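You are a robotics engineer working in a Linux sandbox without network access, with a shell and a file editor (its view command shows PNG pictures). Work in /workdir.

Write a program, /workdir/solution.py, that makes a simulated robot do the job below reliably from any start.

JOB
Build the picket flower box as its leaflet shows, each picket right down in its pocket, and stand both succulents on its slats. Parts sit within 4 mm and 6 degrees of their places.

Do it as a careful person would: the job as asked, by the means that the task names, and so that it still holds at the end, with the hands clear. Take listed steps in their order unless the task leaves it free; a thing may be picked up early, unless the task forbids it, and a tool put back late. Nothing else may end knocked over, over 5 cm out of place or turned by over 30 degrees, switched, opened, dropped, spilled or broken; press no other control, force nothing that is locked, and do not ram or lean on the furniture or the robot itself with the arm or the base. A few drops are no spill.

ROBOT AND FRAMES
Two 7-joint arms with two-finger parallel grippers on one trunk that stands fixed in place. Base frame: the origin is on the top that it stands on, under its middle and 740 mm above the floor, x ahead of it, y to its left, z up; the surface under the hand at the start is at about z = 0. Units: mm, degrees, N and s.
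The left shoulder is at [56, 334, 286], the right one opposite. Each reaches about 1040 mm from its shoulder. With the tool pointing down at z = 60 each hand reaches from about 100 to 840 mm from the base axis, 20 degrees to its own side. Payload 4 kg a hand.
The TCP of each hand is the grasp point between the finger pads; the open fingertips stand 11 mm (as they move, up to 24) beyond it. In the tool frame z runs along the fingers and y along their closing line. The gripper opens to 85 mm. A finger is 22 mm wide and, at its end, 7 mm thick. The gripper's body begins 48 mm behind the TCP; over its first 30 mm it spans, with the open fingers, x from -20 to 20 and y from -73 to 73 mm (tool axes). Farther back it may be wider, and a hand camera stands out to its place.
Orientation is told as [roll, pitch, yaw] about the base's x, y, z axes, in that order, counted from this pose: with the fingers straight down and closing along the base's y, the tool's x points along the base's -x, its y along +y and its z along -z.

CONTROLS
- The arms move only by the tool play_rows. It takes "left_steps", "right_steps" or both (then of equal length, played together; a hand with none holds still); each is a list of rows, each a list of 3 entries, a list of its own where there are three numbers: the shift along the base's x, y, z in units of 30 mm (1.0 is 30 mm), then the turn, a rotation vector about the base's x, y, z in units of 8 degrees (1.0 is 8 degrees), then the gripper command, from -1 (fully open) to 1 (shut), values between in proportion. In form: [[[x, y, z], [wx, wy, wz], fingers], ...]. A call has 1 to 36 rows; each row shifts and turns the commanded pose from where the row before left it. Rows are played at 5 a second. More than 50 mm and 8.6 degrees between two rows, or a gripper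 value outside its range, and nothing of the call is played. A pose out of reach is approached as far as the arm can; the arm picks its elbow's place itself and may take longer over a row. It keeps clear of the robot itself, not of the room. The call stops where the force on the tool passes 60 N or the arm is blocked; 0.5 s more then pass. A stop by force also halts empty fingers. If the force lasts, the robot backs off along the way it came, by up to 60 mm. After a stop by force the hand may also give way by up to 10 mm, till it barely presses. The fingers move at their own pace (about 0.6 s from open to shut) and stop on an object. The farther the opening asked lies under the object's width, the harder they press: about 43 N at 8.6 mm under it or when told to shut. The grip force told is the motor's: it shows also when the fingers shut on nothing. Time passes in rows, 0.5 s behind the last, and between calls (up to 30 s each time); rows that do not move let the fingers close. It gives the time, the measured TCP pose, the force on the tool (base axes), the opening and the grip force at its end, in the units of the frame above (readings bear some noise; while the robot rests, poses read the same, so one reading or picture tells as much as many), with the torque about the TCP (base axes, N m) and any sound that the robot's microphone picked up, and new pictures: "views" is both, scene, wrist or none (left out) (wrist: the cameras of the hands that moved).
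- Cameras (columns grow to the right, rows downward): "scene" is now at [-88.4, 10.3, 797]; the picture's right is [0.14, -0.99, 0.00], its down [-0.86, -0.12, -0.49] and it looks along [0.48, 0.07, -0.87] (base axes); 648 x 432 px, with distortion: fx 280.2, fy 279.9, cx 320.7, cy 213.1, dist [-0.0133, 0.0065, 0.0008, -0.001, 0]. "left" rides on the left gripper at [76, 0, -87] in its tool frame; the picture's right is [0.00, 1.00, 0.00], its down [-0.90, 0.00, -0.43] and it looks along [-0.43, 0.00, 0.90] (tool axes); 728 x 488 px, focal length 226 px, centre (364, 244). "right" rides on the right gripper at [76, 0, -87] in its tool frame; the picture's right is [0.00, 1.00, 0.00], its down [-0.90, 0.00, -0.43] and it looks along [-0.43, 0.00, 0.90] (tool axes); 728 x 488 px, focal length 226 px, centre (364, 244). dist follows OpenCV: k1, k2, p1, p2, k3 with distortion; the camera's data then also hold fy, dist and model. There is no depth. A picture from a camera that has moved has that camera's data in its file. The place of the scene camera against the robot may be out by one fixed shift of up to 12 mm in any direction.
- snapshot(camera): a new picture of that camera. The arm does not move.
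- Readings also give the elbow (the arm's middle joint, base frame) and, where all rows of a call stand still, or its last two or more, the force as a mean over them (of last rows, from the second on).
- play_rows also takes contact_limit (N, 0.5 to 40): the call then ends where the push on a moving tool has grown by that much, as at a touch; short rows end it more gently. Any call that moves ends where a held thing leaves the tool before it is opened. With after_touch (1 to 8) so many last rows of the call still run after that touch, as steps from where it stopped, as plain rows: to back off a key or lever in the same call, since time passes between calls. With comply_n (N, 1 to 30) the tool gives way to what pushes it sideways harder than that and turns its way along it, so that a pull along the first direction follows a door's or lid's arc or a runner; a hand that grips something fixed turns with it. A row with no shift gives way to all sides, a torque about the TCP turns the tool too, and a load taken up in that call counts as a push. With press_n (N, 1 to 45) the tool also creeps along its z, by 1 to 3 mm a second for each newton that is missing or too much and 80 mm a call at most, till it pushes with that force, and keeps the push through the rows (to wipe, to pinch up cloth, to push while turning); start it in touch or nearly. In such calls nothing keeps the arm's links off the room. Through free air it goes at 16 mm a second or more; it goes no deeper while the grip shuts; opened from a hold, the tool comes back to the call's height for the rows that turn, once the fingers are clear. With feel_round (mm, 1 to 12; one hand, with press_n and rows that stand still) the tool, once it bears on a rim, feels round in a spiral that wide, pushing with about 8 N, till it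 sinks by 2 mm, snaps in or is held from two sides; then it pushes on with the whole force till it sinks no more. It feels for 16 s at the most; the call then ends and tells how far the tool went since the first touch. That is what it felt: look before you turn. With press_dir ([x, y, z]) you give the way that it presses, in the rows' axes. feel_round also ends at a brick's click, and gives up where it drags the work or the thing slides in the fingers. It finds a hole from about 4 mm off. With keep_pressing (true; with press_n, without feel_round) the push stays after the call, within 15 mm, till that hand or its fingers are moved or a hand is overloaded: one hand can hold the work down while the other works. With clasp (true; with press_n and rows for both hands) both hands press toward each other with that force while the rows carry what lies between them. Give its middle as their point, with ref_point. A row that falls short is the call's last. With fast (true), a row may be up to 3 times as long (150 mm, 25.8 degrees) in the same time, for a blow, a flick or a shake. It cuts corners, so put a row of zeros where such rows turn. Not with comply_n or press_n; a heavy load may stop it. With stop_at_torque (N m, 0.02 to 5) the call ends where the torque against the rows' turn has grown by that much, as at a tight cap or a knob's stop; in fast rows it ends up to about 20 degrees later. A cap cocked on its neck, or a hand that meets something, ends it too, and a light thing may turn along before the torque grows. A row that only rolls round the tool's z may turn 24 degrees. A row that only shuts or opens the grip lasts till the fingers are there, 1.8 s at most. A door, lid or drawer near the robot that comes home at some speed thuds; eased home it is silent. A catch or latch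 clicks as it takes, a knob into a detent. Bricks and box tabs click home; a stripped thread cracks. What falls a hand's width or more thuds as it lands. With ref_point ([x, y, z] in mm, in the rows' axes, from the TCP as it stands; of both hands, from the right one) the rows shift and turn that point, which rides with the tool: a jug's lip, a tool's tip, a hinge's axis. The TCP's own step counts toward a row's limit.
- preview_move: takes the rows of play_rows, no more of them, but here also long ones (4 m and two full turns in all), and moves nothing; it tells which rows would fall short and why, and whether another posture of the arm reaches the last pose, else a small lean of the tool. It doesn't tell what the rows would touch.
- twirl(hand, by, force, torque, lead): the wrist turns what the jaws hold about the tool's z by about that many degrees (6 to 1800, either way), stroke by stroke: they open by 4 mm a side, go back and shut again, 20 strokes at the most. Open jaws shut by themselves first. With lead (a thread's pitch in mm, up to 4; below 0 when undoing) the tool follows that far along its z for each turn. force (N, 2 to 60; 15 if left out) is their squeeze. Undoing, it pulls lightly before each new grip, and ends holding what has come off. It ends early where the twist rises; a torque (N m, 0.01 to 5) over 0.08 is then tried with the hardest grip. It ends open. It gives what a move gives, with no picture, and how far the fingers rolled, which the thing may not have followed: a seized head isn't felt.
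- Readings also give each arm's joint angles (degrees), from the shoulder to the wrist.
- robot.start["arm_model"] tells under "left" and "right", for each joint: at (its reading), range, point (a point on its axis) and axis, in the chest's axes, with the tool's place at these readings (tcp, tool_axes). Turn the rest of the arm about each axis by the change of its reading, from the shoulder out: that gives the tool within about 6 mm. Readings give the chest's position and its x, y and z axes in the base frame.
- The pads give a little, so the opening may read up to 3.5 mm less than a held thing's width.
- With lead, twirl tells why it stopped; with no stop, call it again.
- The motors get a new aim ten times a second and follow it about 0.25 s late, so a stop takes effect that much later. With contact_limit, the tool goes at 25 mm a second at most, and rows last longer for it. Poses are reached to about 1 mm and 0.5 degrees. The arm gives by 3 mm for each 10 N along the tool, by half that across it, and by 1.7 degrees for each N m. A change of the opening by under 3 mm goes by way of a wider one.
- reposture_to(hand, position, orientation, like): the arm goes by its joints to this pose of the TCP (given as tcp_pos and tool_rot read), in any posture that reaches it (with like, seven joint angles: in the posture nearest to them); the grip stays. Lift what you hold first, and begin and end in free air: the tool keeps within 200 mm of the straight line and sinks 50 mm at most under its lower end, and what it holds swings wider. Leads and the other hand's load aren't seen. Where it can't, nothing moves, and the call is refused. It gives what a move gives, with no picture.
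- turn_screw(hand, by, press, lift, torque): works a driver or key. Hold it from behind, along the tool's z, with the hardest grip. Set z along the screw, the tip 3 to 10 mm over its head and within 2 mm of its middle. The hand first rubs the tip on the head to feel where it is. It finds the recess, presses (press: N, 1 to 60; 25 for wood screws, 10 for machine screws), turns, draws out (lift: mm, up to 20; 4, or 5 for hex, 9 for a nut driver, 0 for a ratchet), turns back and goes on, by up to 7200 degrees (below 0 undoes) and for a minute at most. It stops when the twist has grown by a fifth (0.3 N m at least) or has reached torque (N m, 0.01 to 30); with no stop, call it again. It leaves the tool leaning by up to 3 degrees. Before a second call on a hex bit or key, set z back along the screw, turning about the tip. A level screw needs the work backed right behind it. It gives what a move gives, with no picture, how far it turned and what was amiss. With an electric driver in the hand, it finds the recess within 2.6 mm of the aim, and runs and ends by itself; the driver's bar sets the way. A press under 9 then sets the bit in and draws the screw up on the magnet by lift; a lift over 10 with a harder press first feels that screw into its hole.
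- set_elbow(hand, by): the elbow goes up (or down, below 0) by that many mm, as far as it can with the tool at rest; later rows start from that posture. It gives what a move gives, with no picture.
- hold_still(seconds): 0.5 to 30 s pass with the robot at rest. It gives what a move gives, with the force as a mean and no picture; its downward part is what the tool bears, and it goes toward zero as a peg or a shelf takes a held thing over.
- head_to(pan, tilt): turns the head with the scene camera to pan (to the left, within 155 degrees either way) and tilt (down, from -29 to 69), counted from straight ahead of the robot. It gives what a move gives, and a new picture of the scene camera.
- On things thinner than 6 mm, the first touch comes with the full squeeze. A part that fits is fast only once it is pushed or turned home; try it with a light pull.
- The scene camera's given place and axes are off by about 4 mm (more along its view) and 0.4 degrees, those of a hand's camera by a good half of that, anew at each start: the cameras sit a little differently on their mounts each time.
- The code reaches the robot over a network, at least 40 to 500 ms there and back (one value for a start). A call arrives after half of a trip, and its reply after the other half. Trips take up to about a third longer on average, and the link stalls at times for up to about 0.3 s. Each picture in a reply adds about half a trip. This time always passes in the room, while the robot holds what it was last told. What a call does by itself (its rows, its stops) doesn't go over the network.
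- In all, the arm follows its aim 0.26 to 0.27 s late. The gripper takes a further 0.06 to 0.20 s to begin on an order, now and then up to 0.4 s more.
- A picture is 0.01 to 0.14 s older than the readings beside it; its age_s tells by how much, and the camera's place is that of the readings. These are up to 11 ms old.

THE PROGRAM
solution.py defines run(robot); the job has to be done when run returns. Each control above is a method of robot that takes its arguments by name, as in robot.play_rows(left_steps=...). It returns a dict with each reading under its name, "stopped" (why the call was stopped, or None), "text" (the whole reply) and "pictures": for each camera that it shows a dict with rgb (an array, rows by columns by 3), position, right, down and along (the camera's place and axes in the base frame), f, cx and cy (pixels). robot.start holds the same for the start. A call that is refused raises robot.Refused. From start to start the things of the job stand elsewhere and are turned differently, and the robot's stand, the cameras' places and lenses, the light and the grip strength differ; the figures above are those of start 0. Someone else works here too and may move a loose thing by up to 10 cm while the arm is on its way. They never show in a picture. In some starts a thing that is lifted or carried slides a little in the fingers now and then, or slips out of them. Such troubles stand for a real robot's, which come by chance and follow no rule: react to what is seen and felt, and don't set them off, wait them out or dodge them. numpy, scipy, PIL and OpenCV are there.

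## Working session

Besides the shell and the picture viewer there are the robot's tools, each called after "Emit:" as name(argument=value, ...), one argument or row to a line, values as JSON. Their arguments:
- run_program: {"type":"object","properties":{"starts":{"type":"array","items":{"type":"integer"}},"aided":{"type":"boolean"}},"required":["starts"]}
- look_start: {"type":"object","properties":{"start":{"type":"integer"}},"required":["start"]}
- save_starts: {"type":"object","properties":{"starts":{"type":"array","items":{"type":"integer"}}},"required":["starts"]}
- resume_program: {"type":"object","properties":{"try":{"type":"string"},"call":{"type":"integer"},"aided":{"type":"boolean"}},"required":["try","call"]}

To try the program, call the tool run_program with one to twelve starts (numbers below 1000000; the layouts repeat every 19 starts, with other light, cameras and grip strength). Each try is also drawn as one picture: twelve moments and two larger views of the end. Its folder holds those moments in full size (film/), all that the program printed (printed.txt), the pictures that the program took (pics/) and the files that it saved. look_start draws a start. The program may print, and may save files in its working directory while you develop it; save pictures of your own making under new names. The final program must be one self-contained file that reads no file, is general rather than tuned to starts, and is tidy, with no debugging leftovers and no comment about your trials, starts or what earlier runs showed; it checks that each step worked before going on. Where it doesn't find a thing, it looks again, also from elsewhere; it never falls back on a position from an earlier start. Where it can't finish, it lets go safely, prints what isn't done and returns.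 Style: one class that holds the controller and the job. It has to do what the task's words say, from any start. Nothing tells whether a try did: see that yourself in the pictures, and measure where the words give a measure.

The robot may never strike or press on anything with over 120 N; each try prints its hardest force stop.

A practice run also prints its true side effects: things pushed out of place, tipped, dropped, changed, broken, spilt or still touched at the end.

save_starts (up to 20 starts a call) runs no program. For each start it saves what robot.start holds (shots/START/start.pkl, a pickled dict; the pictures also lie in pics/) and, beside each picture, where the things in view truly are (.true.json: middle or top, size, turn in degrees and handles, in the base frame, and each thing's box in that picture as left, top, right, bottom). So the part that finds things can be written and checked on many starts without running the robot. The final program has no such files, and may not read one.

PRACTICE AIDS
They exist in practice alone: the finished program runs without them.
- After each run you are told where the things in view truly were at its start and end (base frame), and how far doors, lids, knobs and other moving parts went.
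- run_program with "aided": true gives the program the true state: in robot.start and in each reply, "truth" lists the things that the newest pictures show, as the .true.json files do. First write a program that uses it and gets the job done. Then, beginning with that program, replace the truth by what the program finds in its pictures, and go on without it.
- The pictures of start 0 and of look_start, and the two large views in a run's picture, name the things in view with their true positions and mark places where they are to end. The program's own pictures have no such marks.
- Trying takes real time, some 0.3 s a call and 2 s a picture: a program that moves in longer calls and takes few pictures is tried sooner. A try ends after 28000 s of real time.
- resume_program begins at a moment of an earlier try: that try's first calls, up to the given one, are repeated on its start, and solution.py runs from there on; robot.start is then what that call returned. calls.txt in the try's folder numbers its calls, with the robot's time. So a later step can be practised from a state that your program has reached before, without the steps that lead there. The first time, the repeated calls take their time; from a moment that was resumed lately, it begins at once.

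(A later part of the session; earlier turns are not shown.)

View /tmp/m0.png

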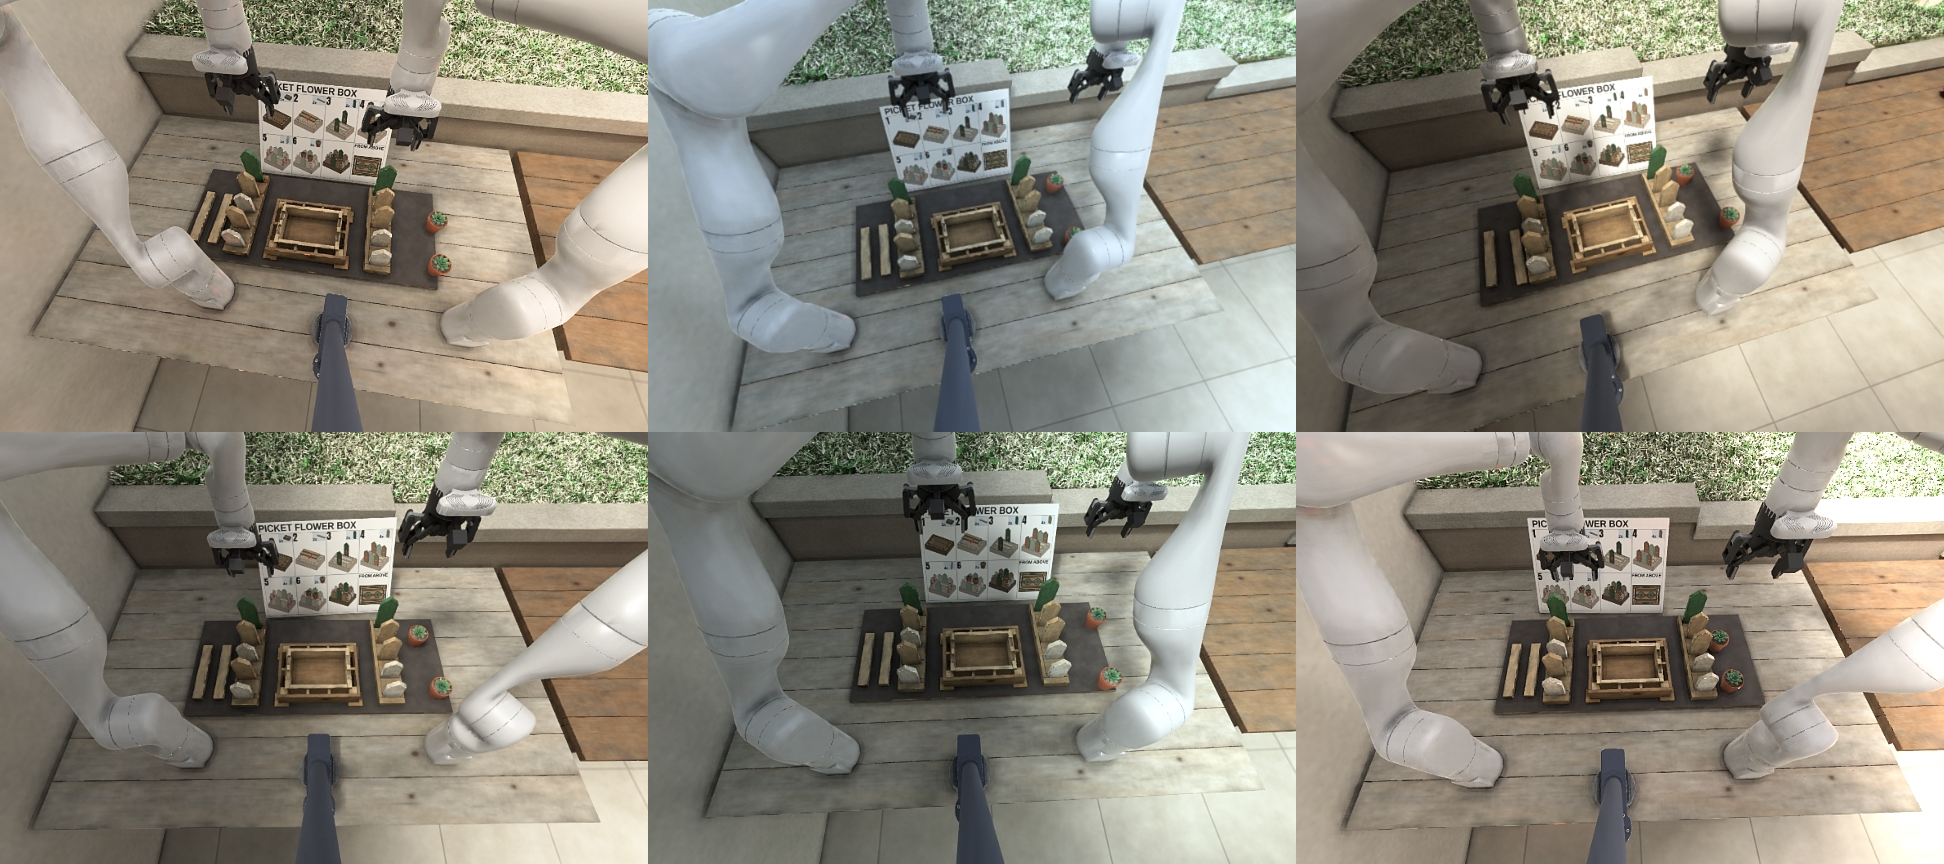

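```bash
cd /workdir; python3 -c "
import json,glob,pickle
for s in range(19):
    T={}
    for c in ['scene','left','right']:
        for t in json.load(open(f'shots/{s}/pics/000_{c}.true.json'))['things']:
            T[(t['name'],tuple(t['centre']))]=t
    st=pickle.load(open(f'shots/{s}/start.pkl','rb'))
    print('---',s,len(T), st['left_tcp_pos'],st['left_tool_rot'],st['right_tcp_pos'],st['right_tool_rot'],st['head pan, tilt'],st['chest position'])
    print('   ',' | '.join('%s %s y%d t%d'%(t['name'].split()[-1][:5],[int(v) for v in t['centre']],t['yaw'],t['tilt']) for k,t in sorted(T.items()) if 'picket' not in t['name'] or 'board' in t['name']))
    print('   ',' '.join('%s%d,%d,%d'%(t['name'][0],t['centre'][0],t['centre'][1],t['yaw']) for k,t in sorted(T.items(),key=lambda kt:(kt[0][1][1],kt[0][1][0])) if t['name'].endswith('picket')))
"
```

```text
--- 0 16 [389.2, 244.9, 362.2] [0.0, 0.0, 0.0] [367.3, -80.5, 330.5] [0.0, 0.0, 0.0] [8.2, 60.7] [-0.1, -0.1, 285.9]
    frame [265, 100, 43] y-90 t0 | leafl [580, 100, 133] y-90 t0 | slat [280, 385, 19] y0 t0 | slat [280, 445, 19] y0 t0 | succu [205, -272, 48] y17 t0 | succu [343, -273, 48] y2 t0
    s194,-105,-90 s252,-105,-90 b310,-105,-90 b368,-105,-90 t426,-105,-90 s194,305,-90 b252,305,-90 s310,305,-90 b368,305,-90 t426,305,-90
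--- 1 16 [459.3, -24.2, 375.7] [0.0, 0.0, 0.0] [526.0, -519.2, 285.8] [0.0, -0.1, 0.0] [-11.5, 60.6] [-0.3, -0.1, 285.8]
    frame [265, -100, 43] y-90 t0 | leafl [594, -97, 133] y-90 t0 | slat [280, 185, 19] y0 t0 | slat [280, 245, 19] y0 t0 | succu [179, -412, 48] y-71 t0 | succu [392, -430, 48] y34 t0
    s194,-305,-90 s252,-305,-90 b310,-305,-90 b368,-305,-90 t426,-305,-90 s194,105,-90 b252,105,-90 s310,105,-90 b368,105,-90 t426,105,-90
--- 2 16 [458.7, 31.0, 375.5] [0.0, 0.0, 0.0] [438.7, -450.6, 351.2] [-0.1, -0.1, 0.0] [-15.2, 58.0] [0.0, -0.2, 285.8]
    frame [315, -100, 43] y-90 t0 | leafl [641, -135, 133] y-92 t0 | slat [314, 166, 19] y-178 t0 | slat [330, 245, 19] y0 t0 | succu [258, -467, 48] y148 t0 | succu [451, -401, 48] y167 t0
    s244,-305,-90 s302,-305,-90 b360,-305,-90 b418,-305,-90 t476,-305,-90 s244,105,-90 b302,105,-90 s360,105,-90 b418,105,-90 t476,105,-90
--- 3 16 [429.6, 163.9, 279.4] [0.0, 0.0, 0.0] [393.1, -238.8, 374.9] [0.0, -0.1, 0.0] [-0.8, 60.4] [-0.1, 0.2, 285.8]
    leafl [591, -28, 133] y-87 t0 | board [310, 0, 19] y-90 t0 | slat [280, 285, 19] y0 t0 | slat [280, 345, 19] y0 t0 | succu [207, -341, 48] y-111 t0 | succu [381, -308, 48] y-95 t0
    s194,-205,-90 s252,-205,-90 b310,-205,-90 b368,-205,-90 t426,-205,-90 s194,205,-90 b252,205,-90 s310,205,-90 b368,205,-90 t426,205,-90
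--- 4 16 [457.9, 41.5, 375.7] [0.0, 0.0, 0.0] [537.1, -387.0, 283.5] [0.0, 0.0, 0.0] [-2.2, 59.9] [-0.1, 0.2, 285.7]
    frame [315, -50, 43] y-90 t0 | leafl [641, -85, 133] y-91 t0 | slat [330, 235, 19] y0 t0 | slat [330, 295, 19] y0 t0 | succu [221, -399, 48] y-149 t0 | succu [428, -415, 48] y80 t0
    s244,-255,-90 s302,-255,-90 b360,-255,-90 b418,-255,-90 t476,-255,-90 s244,155,-90 b302,155,-90 s360,155,-90 b418,155,-90 t476,155,-90
--- 5 16 [452.3, 81.8, 274.5] [0.0, 0.0, 0.0] [350.7, -297.3, 372.7] [0.0, 0.0, 0.0] [-1.6, 58.0] [0.2, 0.0, 285.8]
    frame [315, -50, 43] y-90 t0 | leafl [642, 29, 133] y-92 t0 | slat [330, 235, 19] y0 t0 | slat [330, 295, 19] y0 t0 | succu [258, -334, 48] y-155 t0 | succu [393, -324, 48] y178 t0
    s244,-255,-90 s302,-255,-90 b360,-255,-90 b418,-255,-90 t476,-255,-90 s244,155,-90 b302,155,-90 s360,155,-90 b418,155,-90 t476,155,-90
--- 6 16 [427.3, 169.9, 295.7] [0.0, 0.0, 0.0] [484.9, -245.3, 272.9] [0.0, 0.0, 0.0] [-11.2, 62.3] [0.0, -0.1, 286.0]
    frame [265, 0, 43] y-90 t0 | leafl [591, -27, 133] y-87 t0 | slat [280, 285, 19] y0 t0 | slat [280, 345, 19] y0 t0 | succu [195, -346, 48] y91 t0 | succu [392, -303, 48] y-151 t0
    s194,-205,-90 s252,-205,-90 b310,-205,-90 b368,-205,-90 t426,-205,-90 s194,205,-90 b252,205,-90 s310,205,-90 b368,205,-90 t426,205,-90
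--- 7 16 [458.6, 31.4, 376.0] [0.0, 0.0, 0.0] [505.3, -415.1, 302.5] [0.0, -0.1, 0.0] [-2.1, 58.2] [-0.1, 0.1, 285.7]
    frame [315, -50, 43] y-90 t0 | leafl [643, -19, 133] y-90 t0 | slat [330, 235, 19] y0 t0 | slat [330, 295, 19] y0 t0 | succu [241, -341, 48] y-129 t0 | succu [431, -468, 26] y-162 t79
    s244,-255,-90 s302,-255,-90 b360,-255,-90 b418,-255,-90 t476,-255,-90 s244,155,-90 b302,155,-90 s360,155,-90 b418,155,-90 t476,155,-90
--- 8 16 [359.7, 110.1, 359.9] [0.0, 0.0, 0.0] [419.4, -188.9, 360.1] [0.1, -0.1, 0.0] [-5.9, 60.1] [-0.1, 0.2, 285.9]
    frame [265, 0, 43] y-90 t0 | leafl [580, 0, 133] y-90 t0 | slat [280, 285, 19] y0 t0 | slat [280, 345, 19] y0 t0 | succu [200, -297, 48] y-55 t0 | succu [384, -322, 48] y149 t0
    s194,-205,-90 s252,-205,-90 b310,-205,-90 b368,-205,-90 t426,-205,-90 s194,205,-90 b252,205,-90 s310,205,-90 b368,205,-90 t426,205,-90
--- 9 16 [538.4, 73.8, 326.6] [0.0, 0.0, 0.0] [486.6, -388.7, 273.1] [0.0, -0.1, 0.0] [-2.8, 49.7] [-0.0, -0.0, 285.8]
    leafl [640, -71, 133] y-88 t0 | board [360, -100, 19] y-90 t0 | slat [330, 185, 19] y0 t0 | slat [330, 245, 19] y0 t0 | succu [270, -470, 48] y-78 t0 | succu [407, -426, 48] y-29 t0
    s244,-305,-90 s302,-305,-90 b360,-305,-90 b418,-305,-90 t476,-305,-90 s244,105,-90 b302,105,-90 s360,105,-90 b418,105,-90 t476,105,-90
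--- 10 16 [444.5, 117.9, 298.0] [0.0, 0.0, 0.0] [424.0, -178.4, 318.0] [0.1, -0.1, 0.0] [7.6, 51.3] [-0.1, -0.0, 285.9]
    frame [315, 0, 43] y-90 t0 | leafl [647, 22, 133] y-89 t0 | slat [330, 285, 19] y0 t0 | slat [330, 345, 19] y0 t0 | succu [278, -366, 48] y-79 t0 | succu [413, -344, 48] y117 t0
    s244,-205,-90 s302,-205,-90 b360,-205,-90 b418,-205,-90 t476,-205,-90 s244,205,-90 b302,205,-90 s360,205,-90 b418,205,-90 t476,205,-90
--- 11 16 [420.3, 186.8, 303.8] [0.0, 0.0, 0.0] [440.8, -131.2, 347.1] [0.0, 0.0, 0.0] [1.5, 67.3] [-0.1, 0.1, 285.9]
    frame [265, 50, 43] y-90 t0 | leafl [607, 67, 133] y-90 t0 | slat [280, 335, 19] y0 t0 | slat [280, 395, 19] y0 t0 | succu [178, -294, 48] y-24 t0 | succu [397, -319, 48] y172 t0
    s194,-155,-90 s252,-155,-90 b310,-155,-90 b368,-155,-90 t426,-155,-90 s194,255,-90 b252,255,-90 s310,255,-90 b368,255,-90 t426,255,-90
--- 12 16 [541.9, 41.3, 318.5] [0.0, 0.0, 0.0] [431.6, -485.1, 358.4] [0.0, 0.0, 0.0] [-23.2, 62.2] [-0.1, -0.1, 285.7]
    leafl [639, -71, 133] y-92 t0 | board [360, -100, 19] y-90 t0 | slat [330, 185, 19] y0 t0 | slat [330, 245, 19] y0 t0 | succu [141, -395, 26] y87 t79 | succu [367, -378, 48] y-178 t0
    s244,-305,-90 s302,-305,-90 b360,-305,-90 b418,-305,-90 t476,-305,-90 s244,105,-90 b302,105,-90 s360,105,-90 b418,105,-90 t476,105,-90
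--- 13 16 [438.6, 137.9, 281.6] [0.0, 0.0, 0.0] [471.1, -271.2, 270.7] [0.0, 0.0, -0.1] [-11.9, 64.7] [0.0, 0.2, 285.9]
    leafl [591, -127, 133] y-92 t0 | board [310, 0, 19] y-90 t0 | slat [280, 285, 19] y0 t0 | slat [280, 345, 19] y0 t0 | succu [204, -359, 48] y17 t0 | succu [385, -348, 48] y5 t0
    s194,-205,-90 s252,-205,-90 b310,-205,-90 b368,-205,-90 t426,-205,-90 s194,205,-90 b252,205,-90 s310,205,-90 b368,205,-90 t426,205,-90
--- 14 16 [458.3, 40.0, 360.2] [-0.1, -0.1, 0.0] [512.6, -420.8, 265.9] [0.0, 0.0, 0.0] [-9.5, 59.6] [0.0, 0.1, 285.9]
    frame [315, -50, 43] y-90 t0 | leafl [651, -17, 133] y-88 t0 | slat [330, 235, 19] y0 t0 | slat [330, 295, 19] y0 t0 | succu [162, -227, 27] y-136 t80 | succu [390, -365, 48] y-10 t0
    s244,-255,-90 s302,-255,-90 b360,-255,-90 b418,-255,-90 t476,-255,-90 s244,155,-90 b302,155,-90 s360,155,-90 b418,155,-90 t476,155,-90
--- 15 16 [459.0, 20.5, 375.8] [0.0, 0.0, 0.0] [472.0, -510.8, 308.4] [0.0, 0.0, 0.0] [-19.2, 61.6] [-0.2, -0.1, 285.9]
    frame [265, -100, 43] y-90 t0 | leafl [591, -127, 133] y-89 t0 | slat [280, 185, 19] y0 t0 | slat [280, 245, 19] y0 t0 | succu [188, -406, 48] y99 t0 | succu [367, -372, 48] y180 t0
    s194,-305,-90 s252,-305,-90 b310,-305,-90 b368,-305,-90 t426,-305,-90 s194,105,-90 b252,105,-90 s310,105,-90 b368,105,-90 t426,105,-90
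--- 16 16 [421.9, 183.1, 323.7] [-0.1, -0.1, 0.0] [499.8, -213.3, 304.2] [0.0, 0.0, 0.0] [-4.6, 60.1] [-0.0, 0.0, 285.8]
    frame [315, 50, 43] y-90 t0 | board [360, 50, 19] y-90 t0 | slat [330, 335, 19] y0 t0 | slat [330, 395, 19] y0 t0 | succu [150, -277, 26] y93 t79 | succu [377, -367, 26] y-4 t79
    s244,-155,-90 s302,-155,-90 b360,-155,-90 b418,-155,-90 t476,-155,-90 s244,255,-90 b302,255,-90 s360,255,-90 b418,255,-90 t476,255,-90
--- 17 16 [423.4, 179.2, 358.0] [0.0, 0.0, 0.0] [456.5, -295.1, 307.8] [0.0, 0.0, -0.1] [-2.2, 57.7] [0.0, -0.1, 285.8]
    frame [315, 0, 43] y-90 t0 | leafl [639, -98, 133] y-91 t0 | slat [330, 345, 19] y0 t0 | slat [340, 270, 19] y175 t0 | succu [265, -280, 48] y-101 t0 | succu [427, -318, 48] y107 t0
    s244,-205,-90 s302,-205,-90 b360,-205,-90 b418,-205,-90 t476,-205,-90 s244,205,-90 b302,205,-90 s360,205,-90 b418,205,-90 t476,205,-90
--- 18 16 [441.5, 128.6, 342.8] [0.0, 0.0, 0.0] [498.9, -335.1, 244.1] [0.0, 0.0, 0.0] [3.9, 61.1] [-0.1, 0.0, 285.7]
    frame [315, 0, 43] y-90 t0 | leafl [643, 76, 133] y-87 t0 | slat [330, 285, 19] y0 t0 | slat [330, 345, 19] y0 t0 | succu [146, -369, 26] y-136 t79 | succu [401, -286, 48] y-25 t0
    s244,-205,-90 s302,-205,-90 b360,-205,-90 b418,-205,-90 t476,-205,-90 s244,205,-90 b302,205,-90 s360,205,-90 b418,205,-90 t476,205,-90
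```

View /tmp/m1.png

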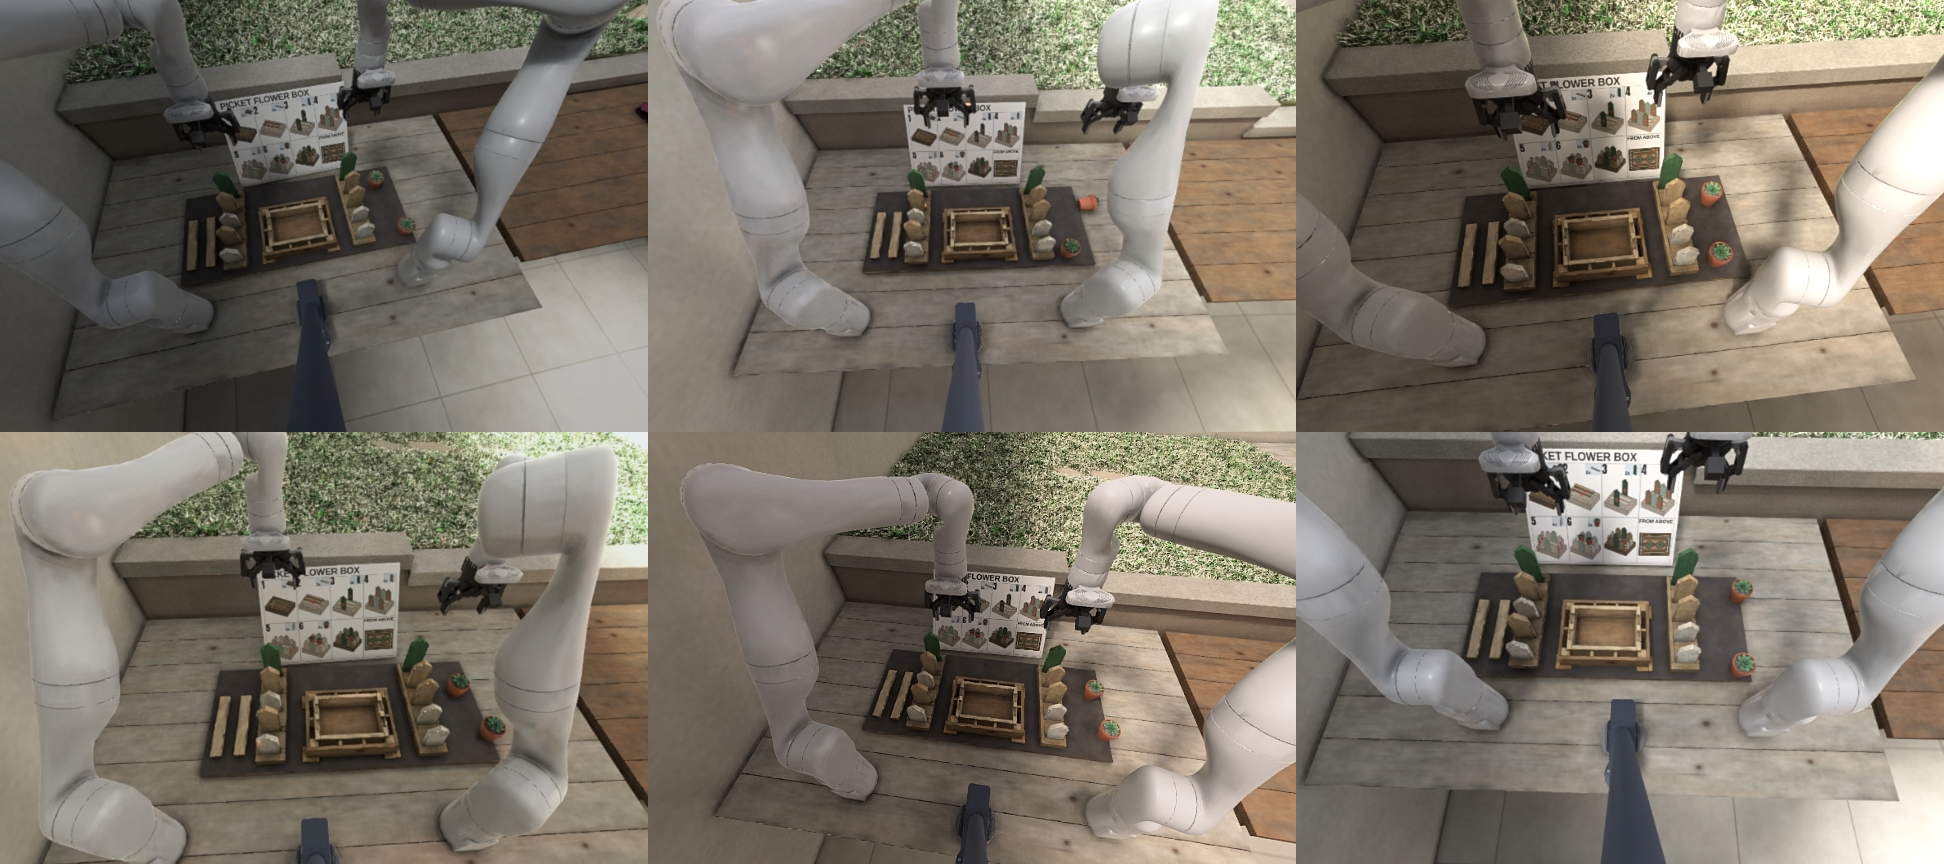

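View /tmp/m2.png

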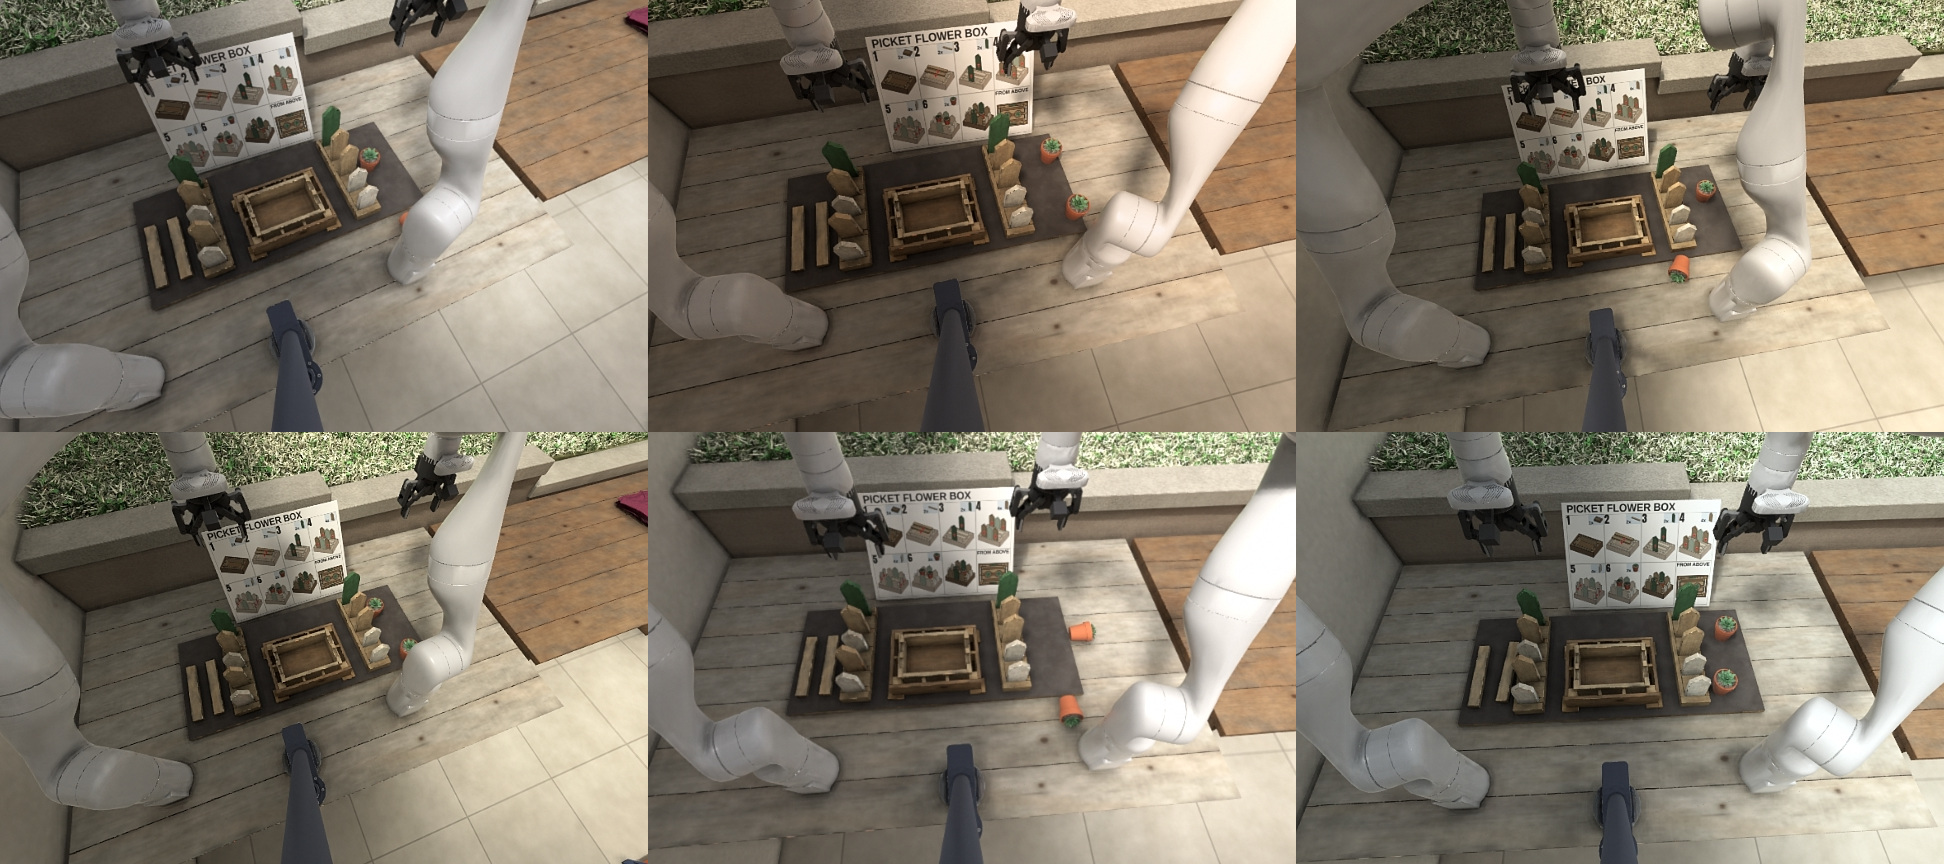

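```bash
mkdir -p /workdir/dev; cd /workdir; cat > dev/base.py <<'EOF'
import numpy as np, cv2, pickle
from scipy.spatial.transform import Rotation as Rot
R0=np.diag([-1.,1,-1])
def ori(roll=0,pitch=0,yaw=0):
    return Rot.from_euler('xyz',[roll,pitch,yaw],degrees=True).as_matrix()@R0
class C:
    def __init__(s,robot):
        s.r=robot; s.st=robot.start
        s.p={h:np.array(s.st[h+'_tcp_pos'],float) for h in ('left','right')}
        s.R={h:ori(*s.st[h+'_tool_rot']) for h in ('left','right')}
        s.g={h:-1. for h in ('left','right')}
    def rows(s,h,p,R,g,step=35,turn=7.5):
        d=p-s.p[h]; w=Rot.from_matrix(R@s.R[h].T).as_rotvec(degrees=True)
        n=int(max(1,np.ceil(np.linalg.norm(d)/step),np.ceil(np.linalg.norm(w)/turn)))
        return [[list(d/n/30),list(w/n/8),g] for _ in range(n)]
    def go(s,h,p=None,R=None,g=None,views=None,step=35,turn=7.5,**k):
        p=s.p[h] if p is None else np.array(p,float); R=s.R[h] if R is None else R; g=s.g[h] if g is None else g
        rows=s.rows(h,p,R,g,step,turn)
        for i in range(0,len(rows),36):
            kk=dict(k)
            if views and i+36>=len(rows): kk['views']=views
            s.st=s.r.play_rows(**{h+'_steps':rows[i:i+36]},**kk)
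            if s.st['stopped']: break
        s.p[h]=p;s.R[h]=R;s.g[h]=g
        print(h,'to',p,'->',s.st[h+'_tcp_pos'],s.st[h+'_tool_rot'],'F',s.st[h+'_contact_force'],'gap',s.st[h+'_finger_gap'],'stop',s.st['stopped'],s.st[h+'_joint angles'],'t',s.st['clock'])
        if s.st['stopped']:
            s.p[h]=np.array(s.st[h+'_tcp_pos'],float); s.R[h]=ori(*s.st[h+'_tool_rot'])
        return s.st
EOF
cat dev/base.py > solution.py; cat >> solution.py <<'EOF'
def run(robot):
    c=C(robot)
    c.go('left',[330,330,380])
    # leaflet
    for y in (-100,0,100):
        st=c.go('right',[470,y,290],ori(0,-10,0),views='wrist')
    print(st['text'])
    for y in (100,-100):
        c.go('right',[470,y,230],ori(0,0,0),views='wrist')
    c.go('right',[470,-100,300],ori(0,0,0))
    c.go('right',[330,0,300],ori(0,25,0),views='wrist')
    c.go('right',[300,0,200],ori(0,25,0),views='wrist')
    c.go('right',[290,0,130],ori(0,25,0),views='wrist')
    c.go('right',[230,0,130],ori(0,0,0),views='wrist')
    c.go('right',[170,0,110],ori(0,-10,0),views='wrist')
    c.go('right',[265,0,250],ori(0,0,0))
    c.go('right',[265,-20,150],ori(0,0,90),views='wrist')
    c.go('right',[265,-20,250],ori(0,0,90))
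    c.go('right',[300,-110,250],ori(0,0,0),views='wrist')
    c.go('right',[300,-300,250],ori(0,0,0),views='wrist')
    c.go('right',[300,-300,220],ori(0,0,90),views='both')
    c.go('left',[300,320,200],ori(0,0,0),views='wrist')
EOF
```

```text
(no output)
```

Emit:
run_program(
  starts=[8],
  aided=true,
)

```text
start 8: the program ran to its end; ended at 44 s after 19 calls; force stops 0; side effects: none; picture: runs/002_start8/film.png
truly, at the start (base frame, mm): pot slat middle [280.0, 345.0, 19.0], turned 0.0 degrees; potted succulent middle [200.0, -297.0, 48.0], turned -55.0 degrees; pot slat middle [280.0, 285.0, 19.0], turned 0.0 degrees; potted succulent middle [384.0, -322.0, 48.0], turned 149.0 degrees; tall green picket middle [426.0, 205.0, 97.0], turned -90.0 degrees; tall green picket middle [426.0, -205.0, 97.0], turned -90.0 degrees; bare pine picket middle [368.0, 205.0, 83.0], turned -90.0 degrees; bare pine picket middle [368.0, -205.0, 83.0], turned -90.0 degrees; bare pine picket middle [252.0, 205.0, 83.0], turned -90.0 degrees; bare pine picket middle [310.0, -205.0, 83.0], turned -90.0 degrees; short white picket middle [194.0, 205.0, 70.0], turned -90.0 degrees; short white picket middle [310.0, 205.0, 70.0], turned -90.0 degrees; short white picket middle [194.0, -205.0, 70.0], turned -90.0 degrees; short white picket middle [252.0, -205.0, 70.0], turned -90.0 degrees; flower box frame middle [265.0, 0.0, 43.0], turned -90.0 degrees; flower box leaflet middle [580.0, 0.0, 133.0], turned -90.0 degrees
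truly, at the end (base frame, mm): pot slat middle [280.0, 345.0, 19.0], turned 0.0 degrees; potted succulent middle [200.0, -297.0, 48.0], turned -55.0 degrees; pot slat middle [280.0, 285.0, 19.0], turned 0.0 degrees; potted succulent middle [384.0, -322.0, 48.0], turned 149.0 degrees; tall green picket middle [426.0, 205.0, 97.0], turned -90.0 degrees; tall green picket middle [426.0, -205.0, 97.0], turned -90.0 degrees; bare pine picket middle [368.0, 205.0, 83.0], turned -90.0 degrees; bare pine picket middle [368.0, -205.0, 83.0], turned -90.0 degrees; bare pine picket middle [252.0, 205.0, 83.0], turned -90.0 degrees; bare pine picket middle [310.0, -205.0, 83.0], turned -90.0 degrees; short white picket middle [194.0, 205.0, 70.0], turned -90.0 degrees; short white picket middle [310.0, 205.0, 70.0], turned -90.0 degrees; short white picket middle [194.0, -205.0, 70.0], turned -90.0 degrees; short white picket middle [252.0, -205.0, 70.0], turned -90.0 degrees; flower box frame middle [265.0, 0.0, 43.0], turned -90.0 degrees; picket board middle [310.0, 0.0, 19.0], turned -90.0 degrees
0.2, 285.9]
chest axes: [[1.0, 0.0, 0.0], [0.0, 1.0, 0.0], [0.0, 0.0, 1.0]]
head pan, tilt: [-5.9, 60.1]
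right to [470. 100. 230.] -> [474.0, 96.9, 232.6] [0.0, 0.1, 0.1] F [0.2, -0.8, 0.0] gap 85.3 stop None [29.1, 48.5, -41.6, 55.9, 29.9, 84.8, 117.4] t 10.0
right to [ 470. -100.  230.] -> [471.0, -99.8, 230.0] [0.0, 0.1, 0.0] F [0.2, 0.0, -0.3] gap 85.3 stop None [0.6, 33.5, -46.7, 86.5, 25.1, 71.0, 129.2] t 13.1
right to [ 470. -100.  300.] -> [471.9, -98.8, 301.2] [0.0, 0.0, 0.1] F [0.5, -1.0, -0.4] gap 85.3 stop None [0.7, 30.3, -48.3, 77.3, 22.4, 82.1, 132.0] t 14.7
right to [330.   0. 300.] -> [331.9, -1.8, 299.5] [-0.1, 25.0, -0.2] F [0.0, -0.3, 0.8] gap 85.3 stop None [13.3, 39.1, -50.8, 71.0, 7.7, 95.4, 119.2] t 17.3
right to [300.   0. 200.] -> [302.4, -0.7, 200.1] [-0.3, 25.1, -0.2] F [-0.7, 0.3, 0.8] gap 85.3 stop None [13.3, 42.3, -49.6, 86.5, 10.1, 77.8, 118.3] t 19.0
right to [290.   0. 130.] -> [290.3, 0.6, 128.8] [-0.2, 25.0, -0.2] F [0.1, 0.5, 0.1] gap 85.3 stop None [14.9, 47.3, -47.2, 93.2, 13.3, 66.8, 117.3] t 20.8
right to [230.   0. 130.] -> [230.7, 1.3, 130.4] [-0.1, -0.3, -0.3] F [0.1, -0.1, -0.1] gap 85.3 stop None [33.6, 28.7, -40.0, 114.3, 25.9, 45.9, 91.0] t 22.6
right to [170.   0. 110.] -> [170.0, 0.9, 110.6] [0.3, -10.0, 0.0] F [0.2, -0.1, 0.9] gap 85.3 stop None [57.1, 25.5, -30.1, 123.0, 37.0, 39.4, 65.4] t 24.2
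right to [265.   0. 250.] -> [265.5, -0.5, 250.2] [0.1, 0.1, 0.1] F [-0.7, -0.2, 0.8] gap 85.3 stop None [26.4, 19.0, -41.5, 99.9, 13.6, 66.2, 108.2] t 26.6
right to [265. -20. 150.] -> [264.5, -20.9, 151.0] [0.0, 0.1, 90.1] F [0.3, 0.2, -0.6] gap 85.3 stop None [11.4, 38.8, -68.5, 112.6, 42.7, 59.3, 170.3] t 30.0
right to [265. -20. 250.] -> [267.3, -21.4, 253.0] [0.0, -0.2, 90.0] F [-0.1, 0.6, -1.2] gap 85.3 stop None [3.3, 42.9, -91.9, 101.9, 43.3, 82.4, 167.1] t 31.6
right to [ 300. -110.  250.] -> [300.1, -111.2, 251.8] [-0.2, 0.0, 0.0] F [-0.6, -0.6, -0.5] gap 85.3 stop None [-17.3, 22.1, -78.1, 109.3, 23.5, 68.0, 110.7] t 34.9
right to [ 300. -300.  250.] -> [299.9, -301.6, 252.4] [-0.1, 0.0, 0.0] F [0.2, 0.5, 0.3] gap 85.3 stop None [-73.0, 30.5, -109.7, 120.9, 30.0, 72.9, 130.7] t 37.3
right to [ 300. -300.  220.] -> [299.9, -300.2, 219.8] [0.1, -0.1, 90.0] F [-0.3, 0.6, -0.6] gap 85.3 stop None [-43.3, 66.9, -126.6, 125.4, 49.1, 102.5, 175.4] t 40.8
left to [300. 320. 200.] -> [298.2, 319.0, 199.5] [0.0, 0.1, 0.0] F [0.4, -0.6, -0.5] gap 85.2 stop None [40.3, -2.1, 37.3, 130.6, 1.7, 51.2, 175.9] t 43.3
```

```bash
cd /workdir; ls -R runs/002_start8; head -8 runs/002_start8/printed.txt; cat runs/002_start8/calls.txt | head
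```

```text
runs/002_start8:
calls.txt
film
film.png
pics
printed.txt
solution.py

runs/002_start8/film:
00_0s.png
01_6s.png
02_6s.png
03_13s.png
04_19s.png
05_19s.png
06_27s.png
07_27s.png
08_35s.png
09_41s.png
10_41s.png
11_44s.png

runs/002_start8/pics:
000_left.json
000_left.png
000_right.json
000_right.png
000_scene.json
000_scene.png
002_right.json
002_right.png
003_right.json
003_right.png
005_right.json
005_right.png
006_right.json
006_right.png
007_right.json
007_right.png
010_right.json
010_right.png
011_right.json
011_right.png
013_right.json
013_right.png
014_right.json
014_right.png
015_right.json
015_right.png
018_right.json
018_right.png
020_right.json
020_right.png
022_right.json
022_right.png
023_right.json
023_right.png
023_scene.json
023_scene.png
024_left.json
024_left.png
left to [330. 330. 380.] -> [331.1, 328.0, 381.5] [-0.1, 0.0, -0.1] F [0.1, -0.1, -0.1] gap 85.2 stop None [30.6, -7.4, 26.1, 99.0, 3.2, 87.6, 175.2] t 2.6
right to [ 470. -100.  290.] -> [468.9, -99.5, 290.2] [0.0, -9.9, 0.1] F [-0.5, -0.5, 0.8] gap 85.3 stop None [0.8, 23.3, -46.5, 89.0, 25.3, 68.8, 128.3] t 4.2
right to [470.   0. 290.] -> [469.0, -0.1, 291.4] [-0.1, -9.8, 0.1] F [0.1, 0.4, -0.2] gap 85.3 stop None [17.4, 31.5, -43.7, 76.5, 30.3, 75.7, 117.9] t 6.0
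right to [470. 100. 290.] -> [473.7, 98.2, 290.7] [0.0, -9.9, 0.1] F [0.5, 0.1, -0.5] gap 85.3 stop None [32.0, 41.3, -40.4, 58.5, 34.3, 83.8, 113.9] t 8.4
clock: 8.4
left_tcp_pos: [331.0, 327.8, 380.8]
left_tool_rot: [0.0, 0.0, 0.0]
left_contact_force: [-0.3, -0.1, -0.1]
1 2.6 s play_rows
2 4.2 s play_rows
3 6.0 s play_rows
4 8.4 s play_rows
5 10.0 s play_rows
6 13.1 s play_rows
7 14.7 s play_rows
8 17.3 s play_rows
9 19.0 s play_rows
10 20.8 s play_rows
```

```bash
cd /workdir; python3 -c "
import cv2,numpy as np
d='runs/002_start8/pics/'
a=[cv2.rotate(cv2.imread(d+n+'_right.png'),cv2.ROTATE_180) for n in ['002','003','006','007']]
cv2.imwrite('/tmp/a.png',cv2.resize(np.vstack([np.hstack(a[:2]),np.hstack(a[2:])]),None,fx=1.3,fy=1.3,interpolation=cv2.INTER_CUBIC))
a=[cv2.rotate(cv2.imread(d+n+'_right.png'),cv2.ROTATE_180) for n in ['013','014','015','018']]
cv2.imwrite('/tmp/b.png',cv2.resize(np.vstack([np.hstack(a[:2]),np.hstack(a[2:])]),None,fx=1.3,fy=1.3,interpolation=cv2.INTER_CUBIC))
"
```

```text
(no output)
```

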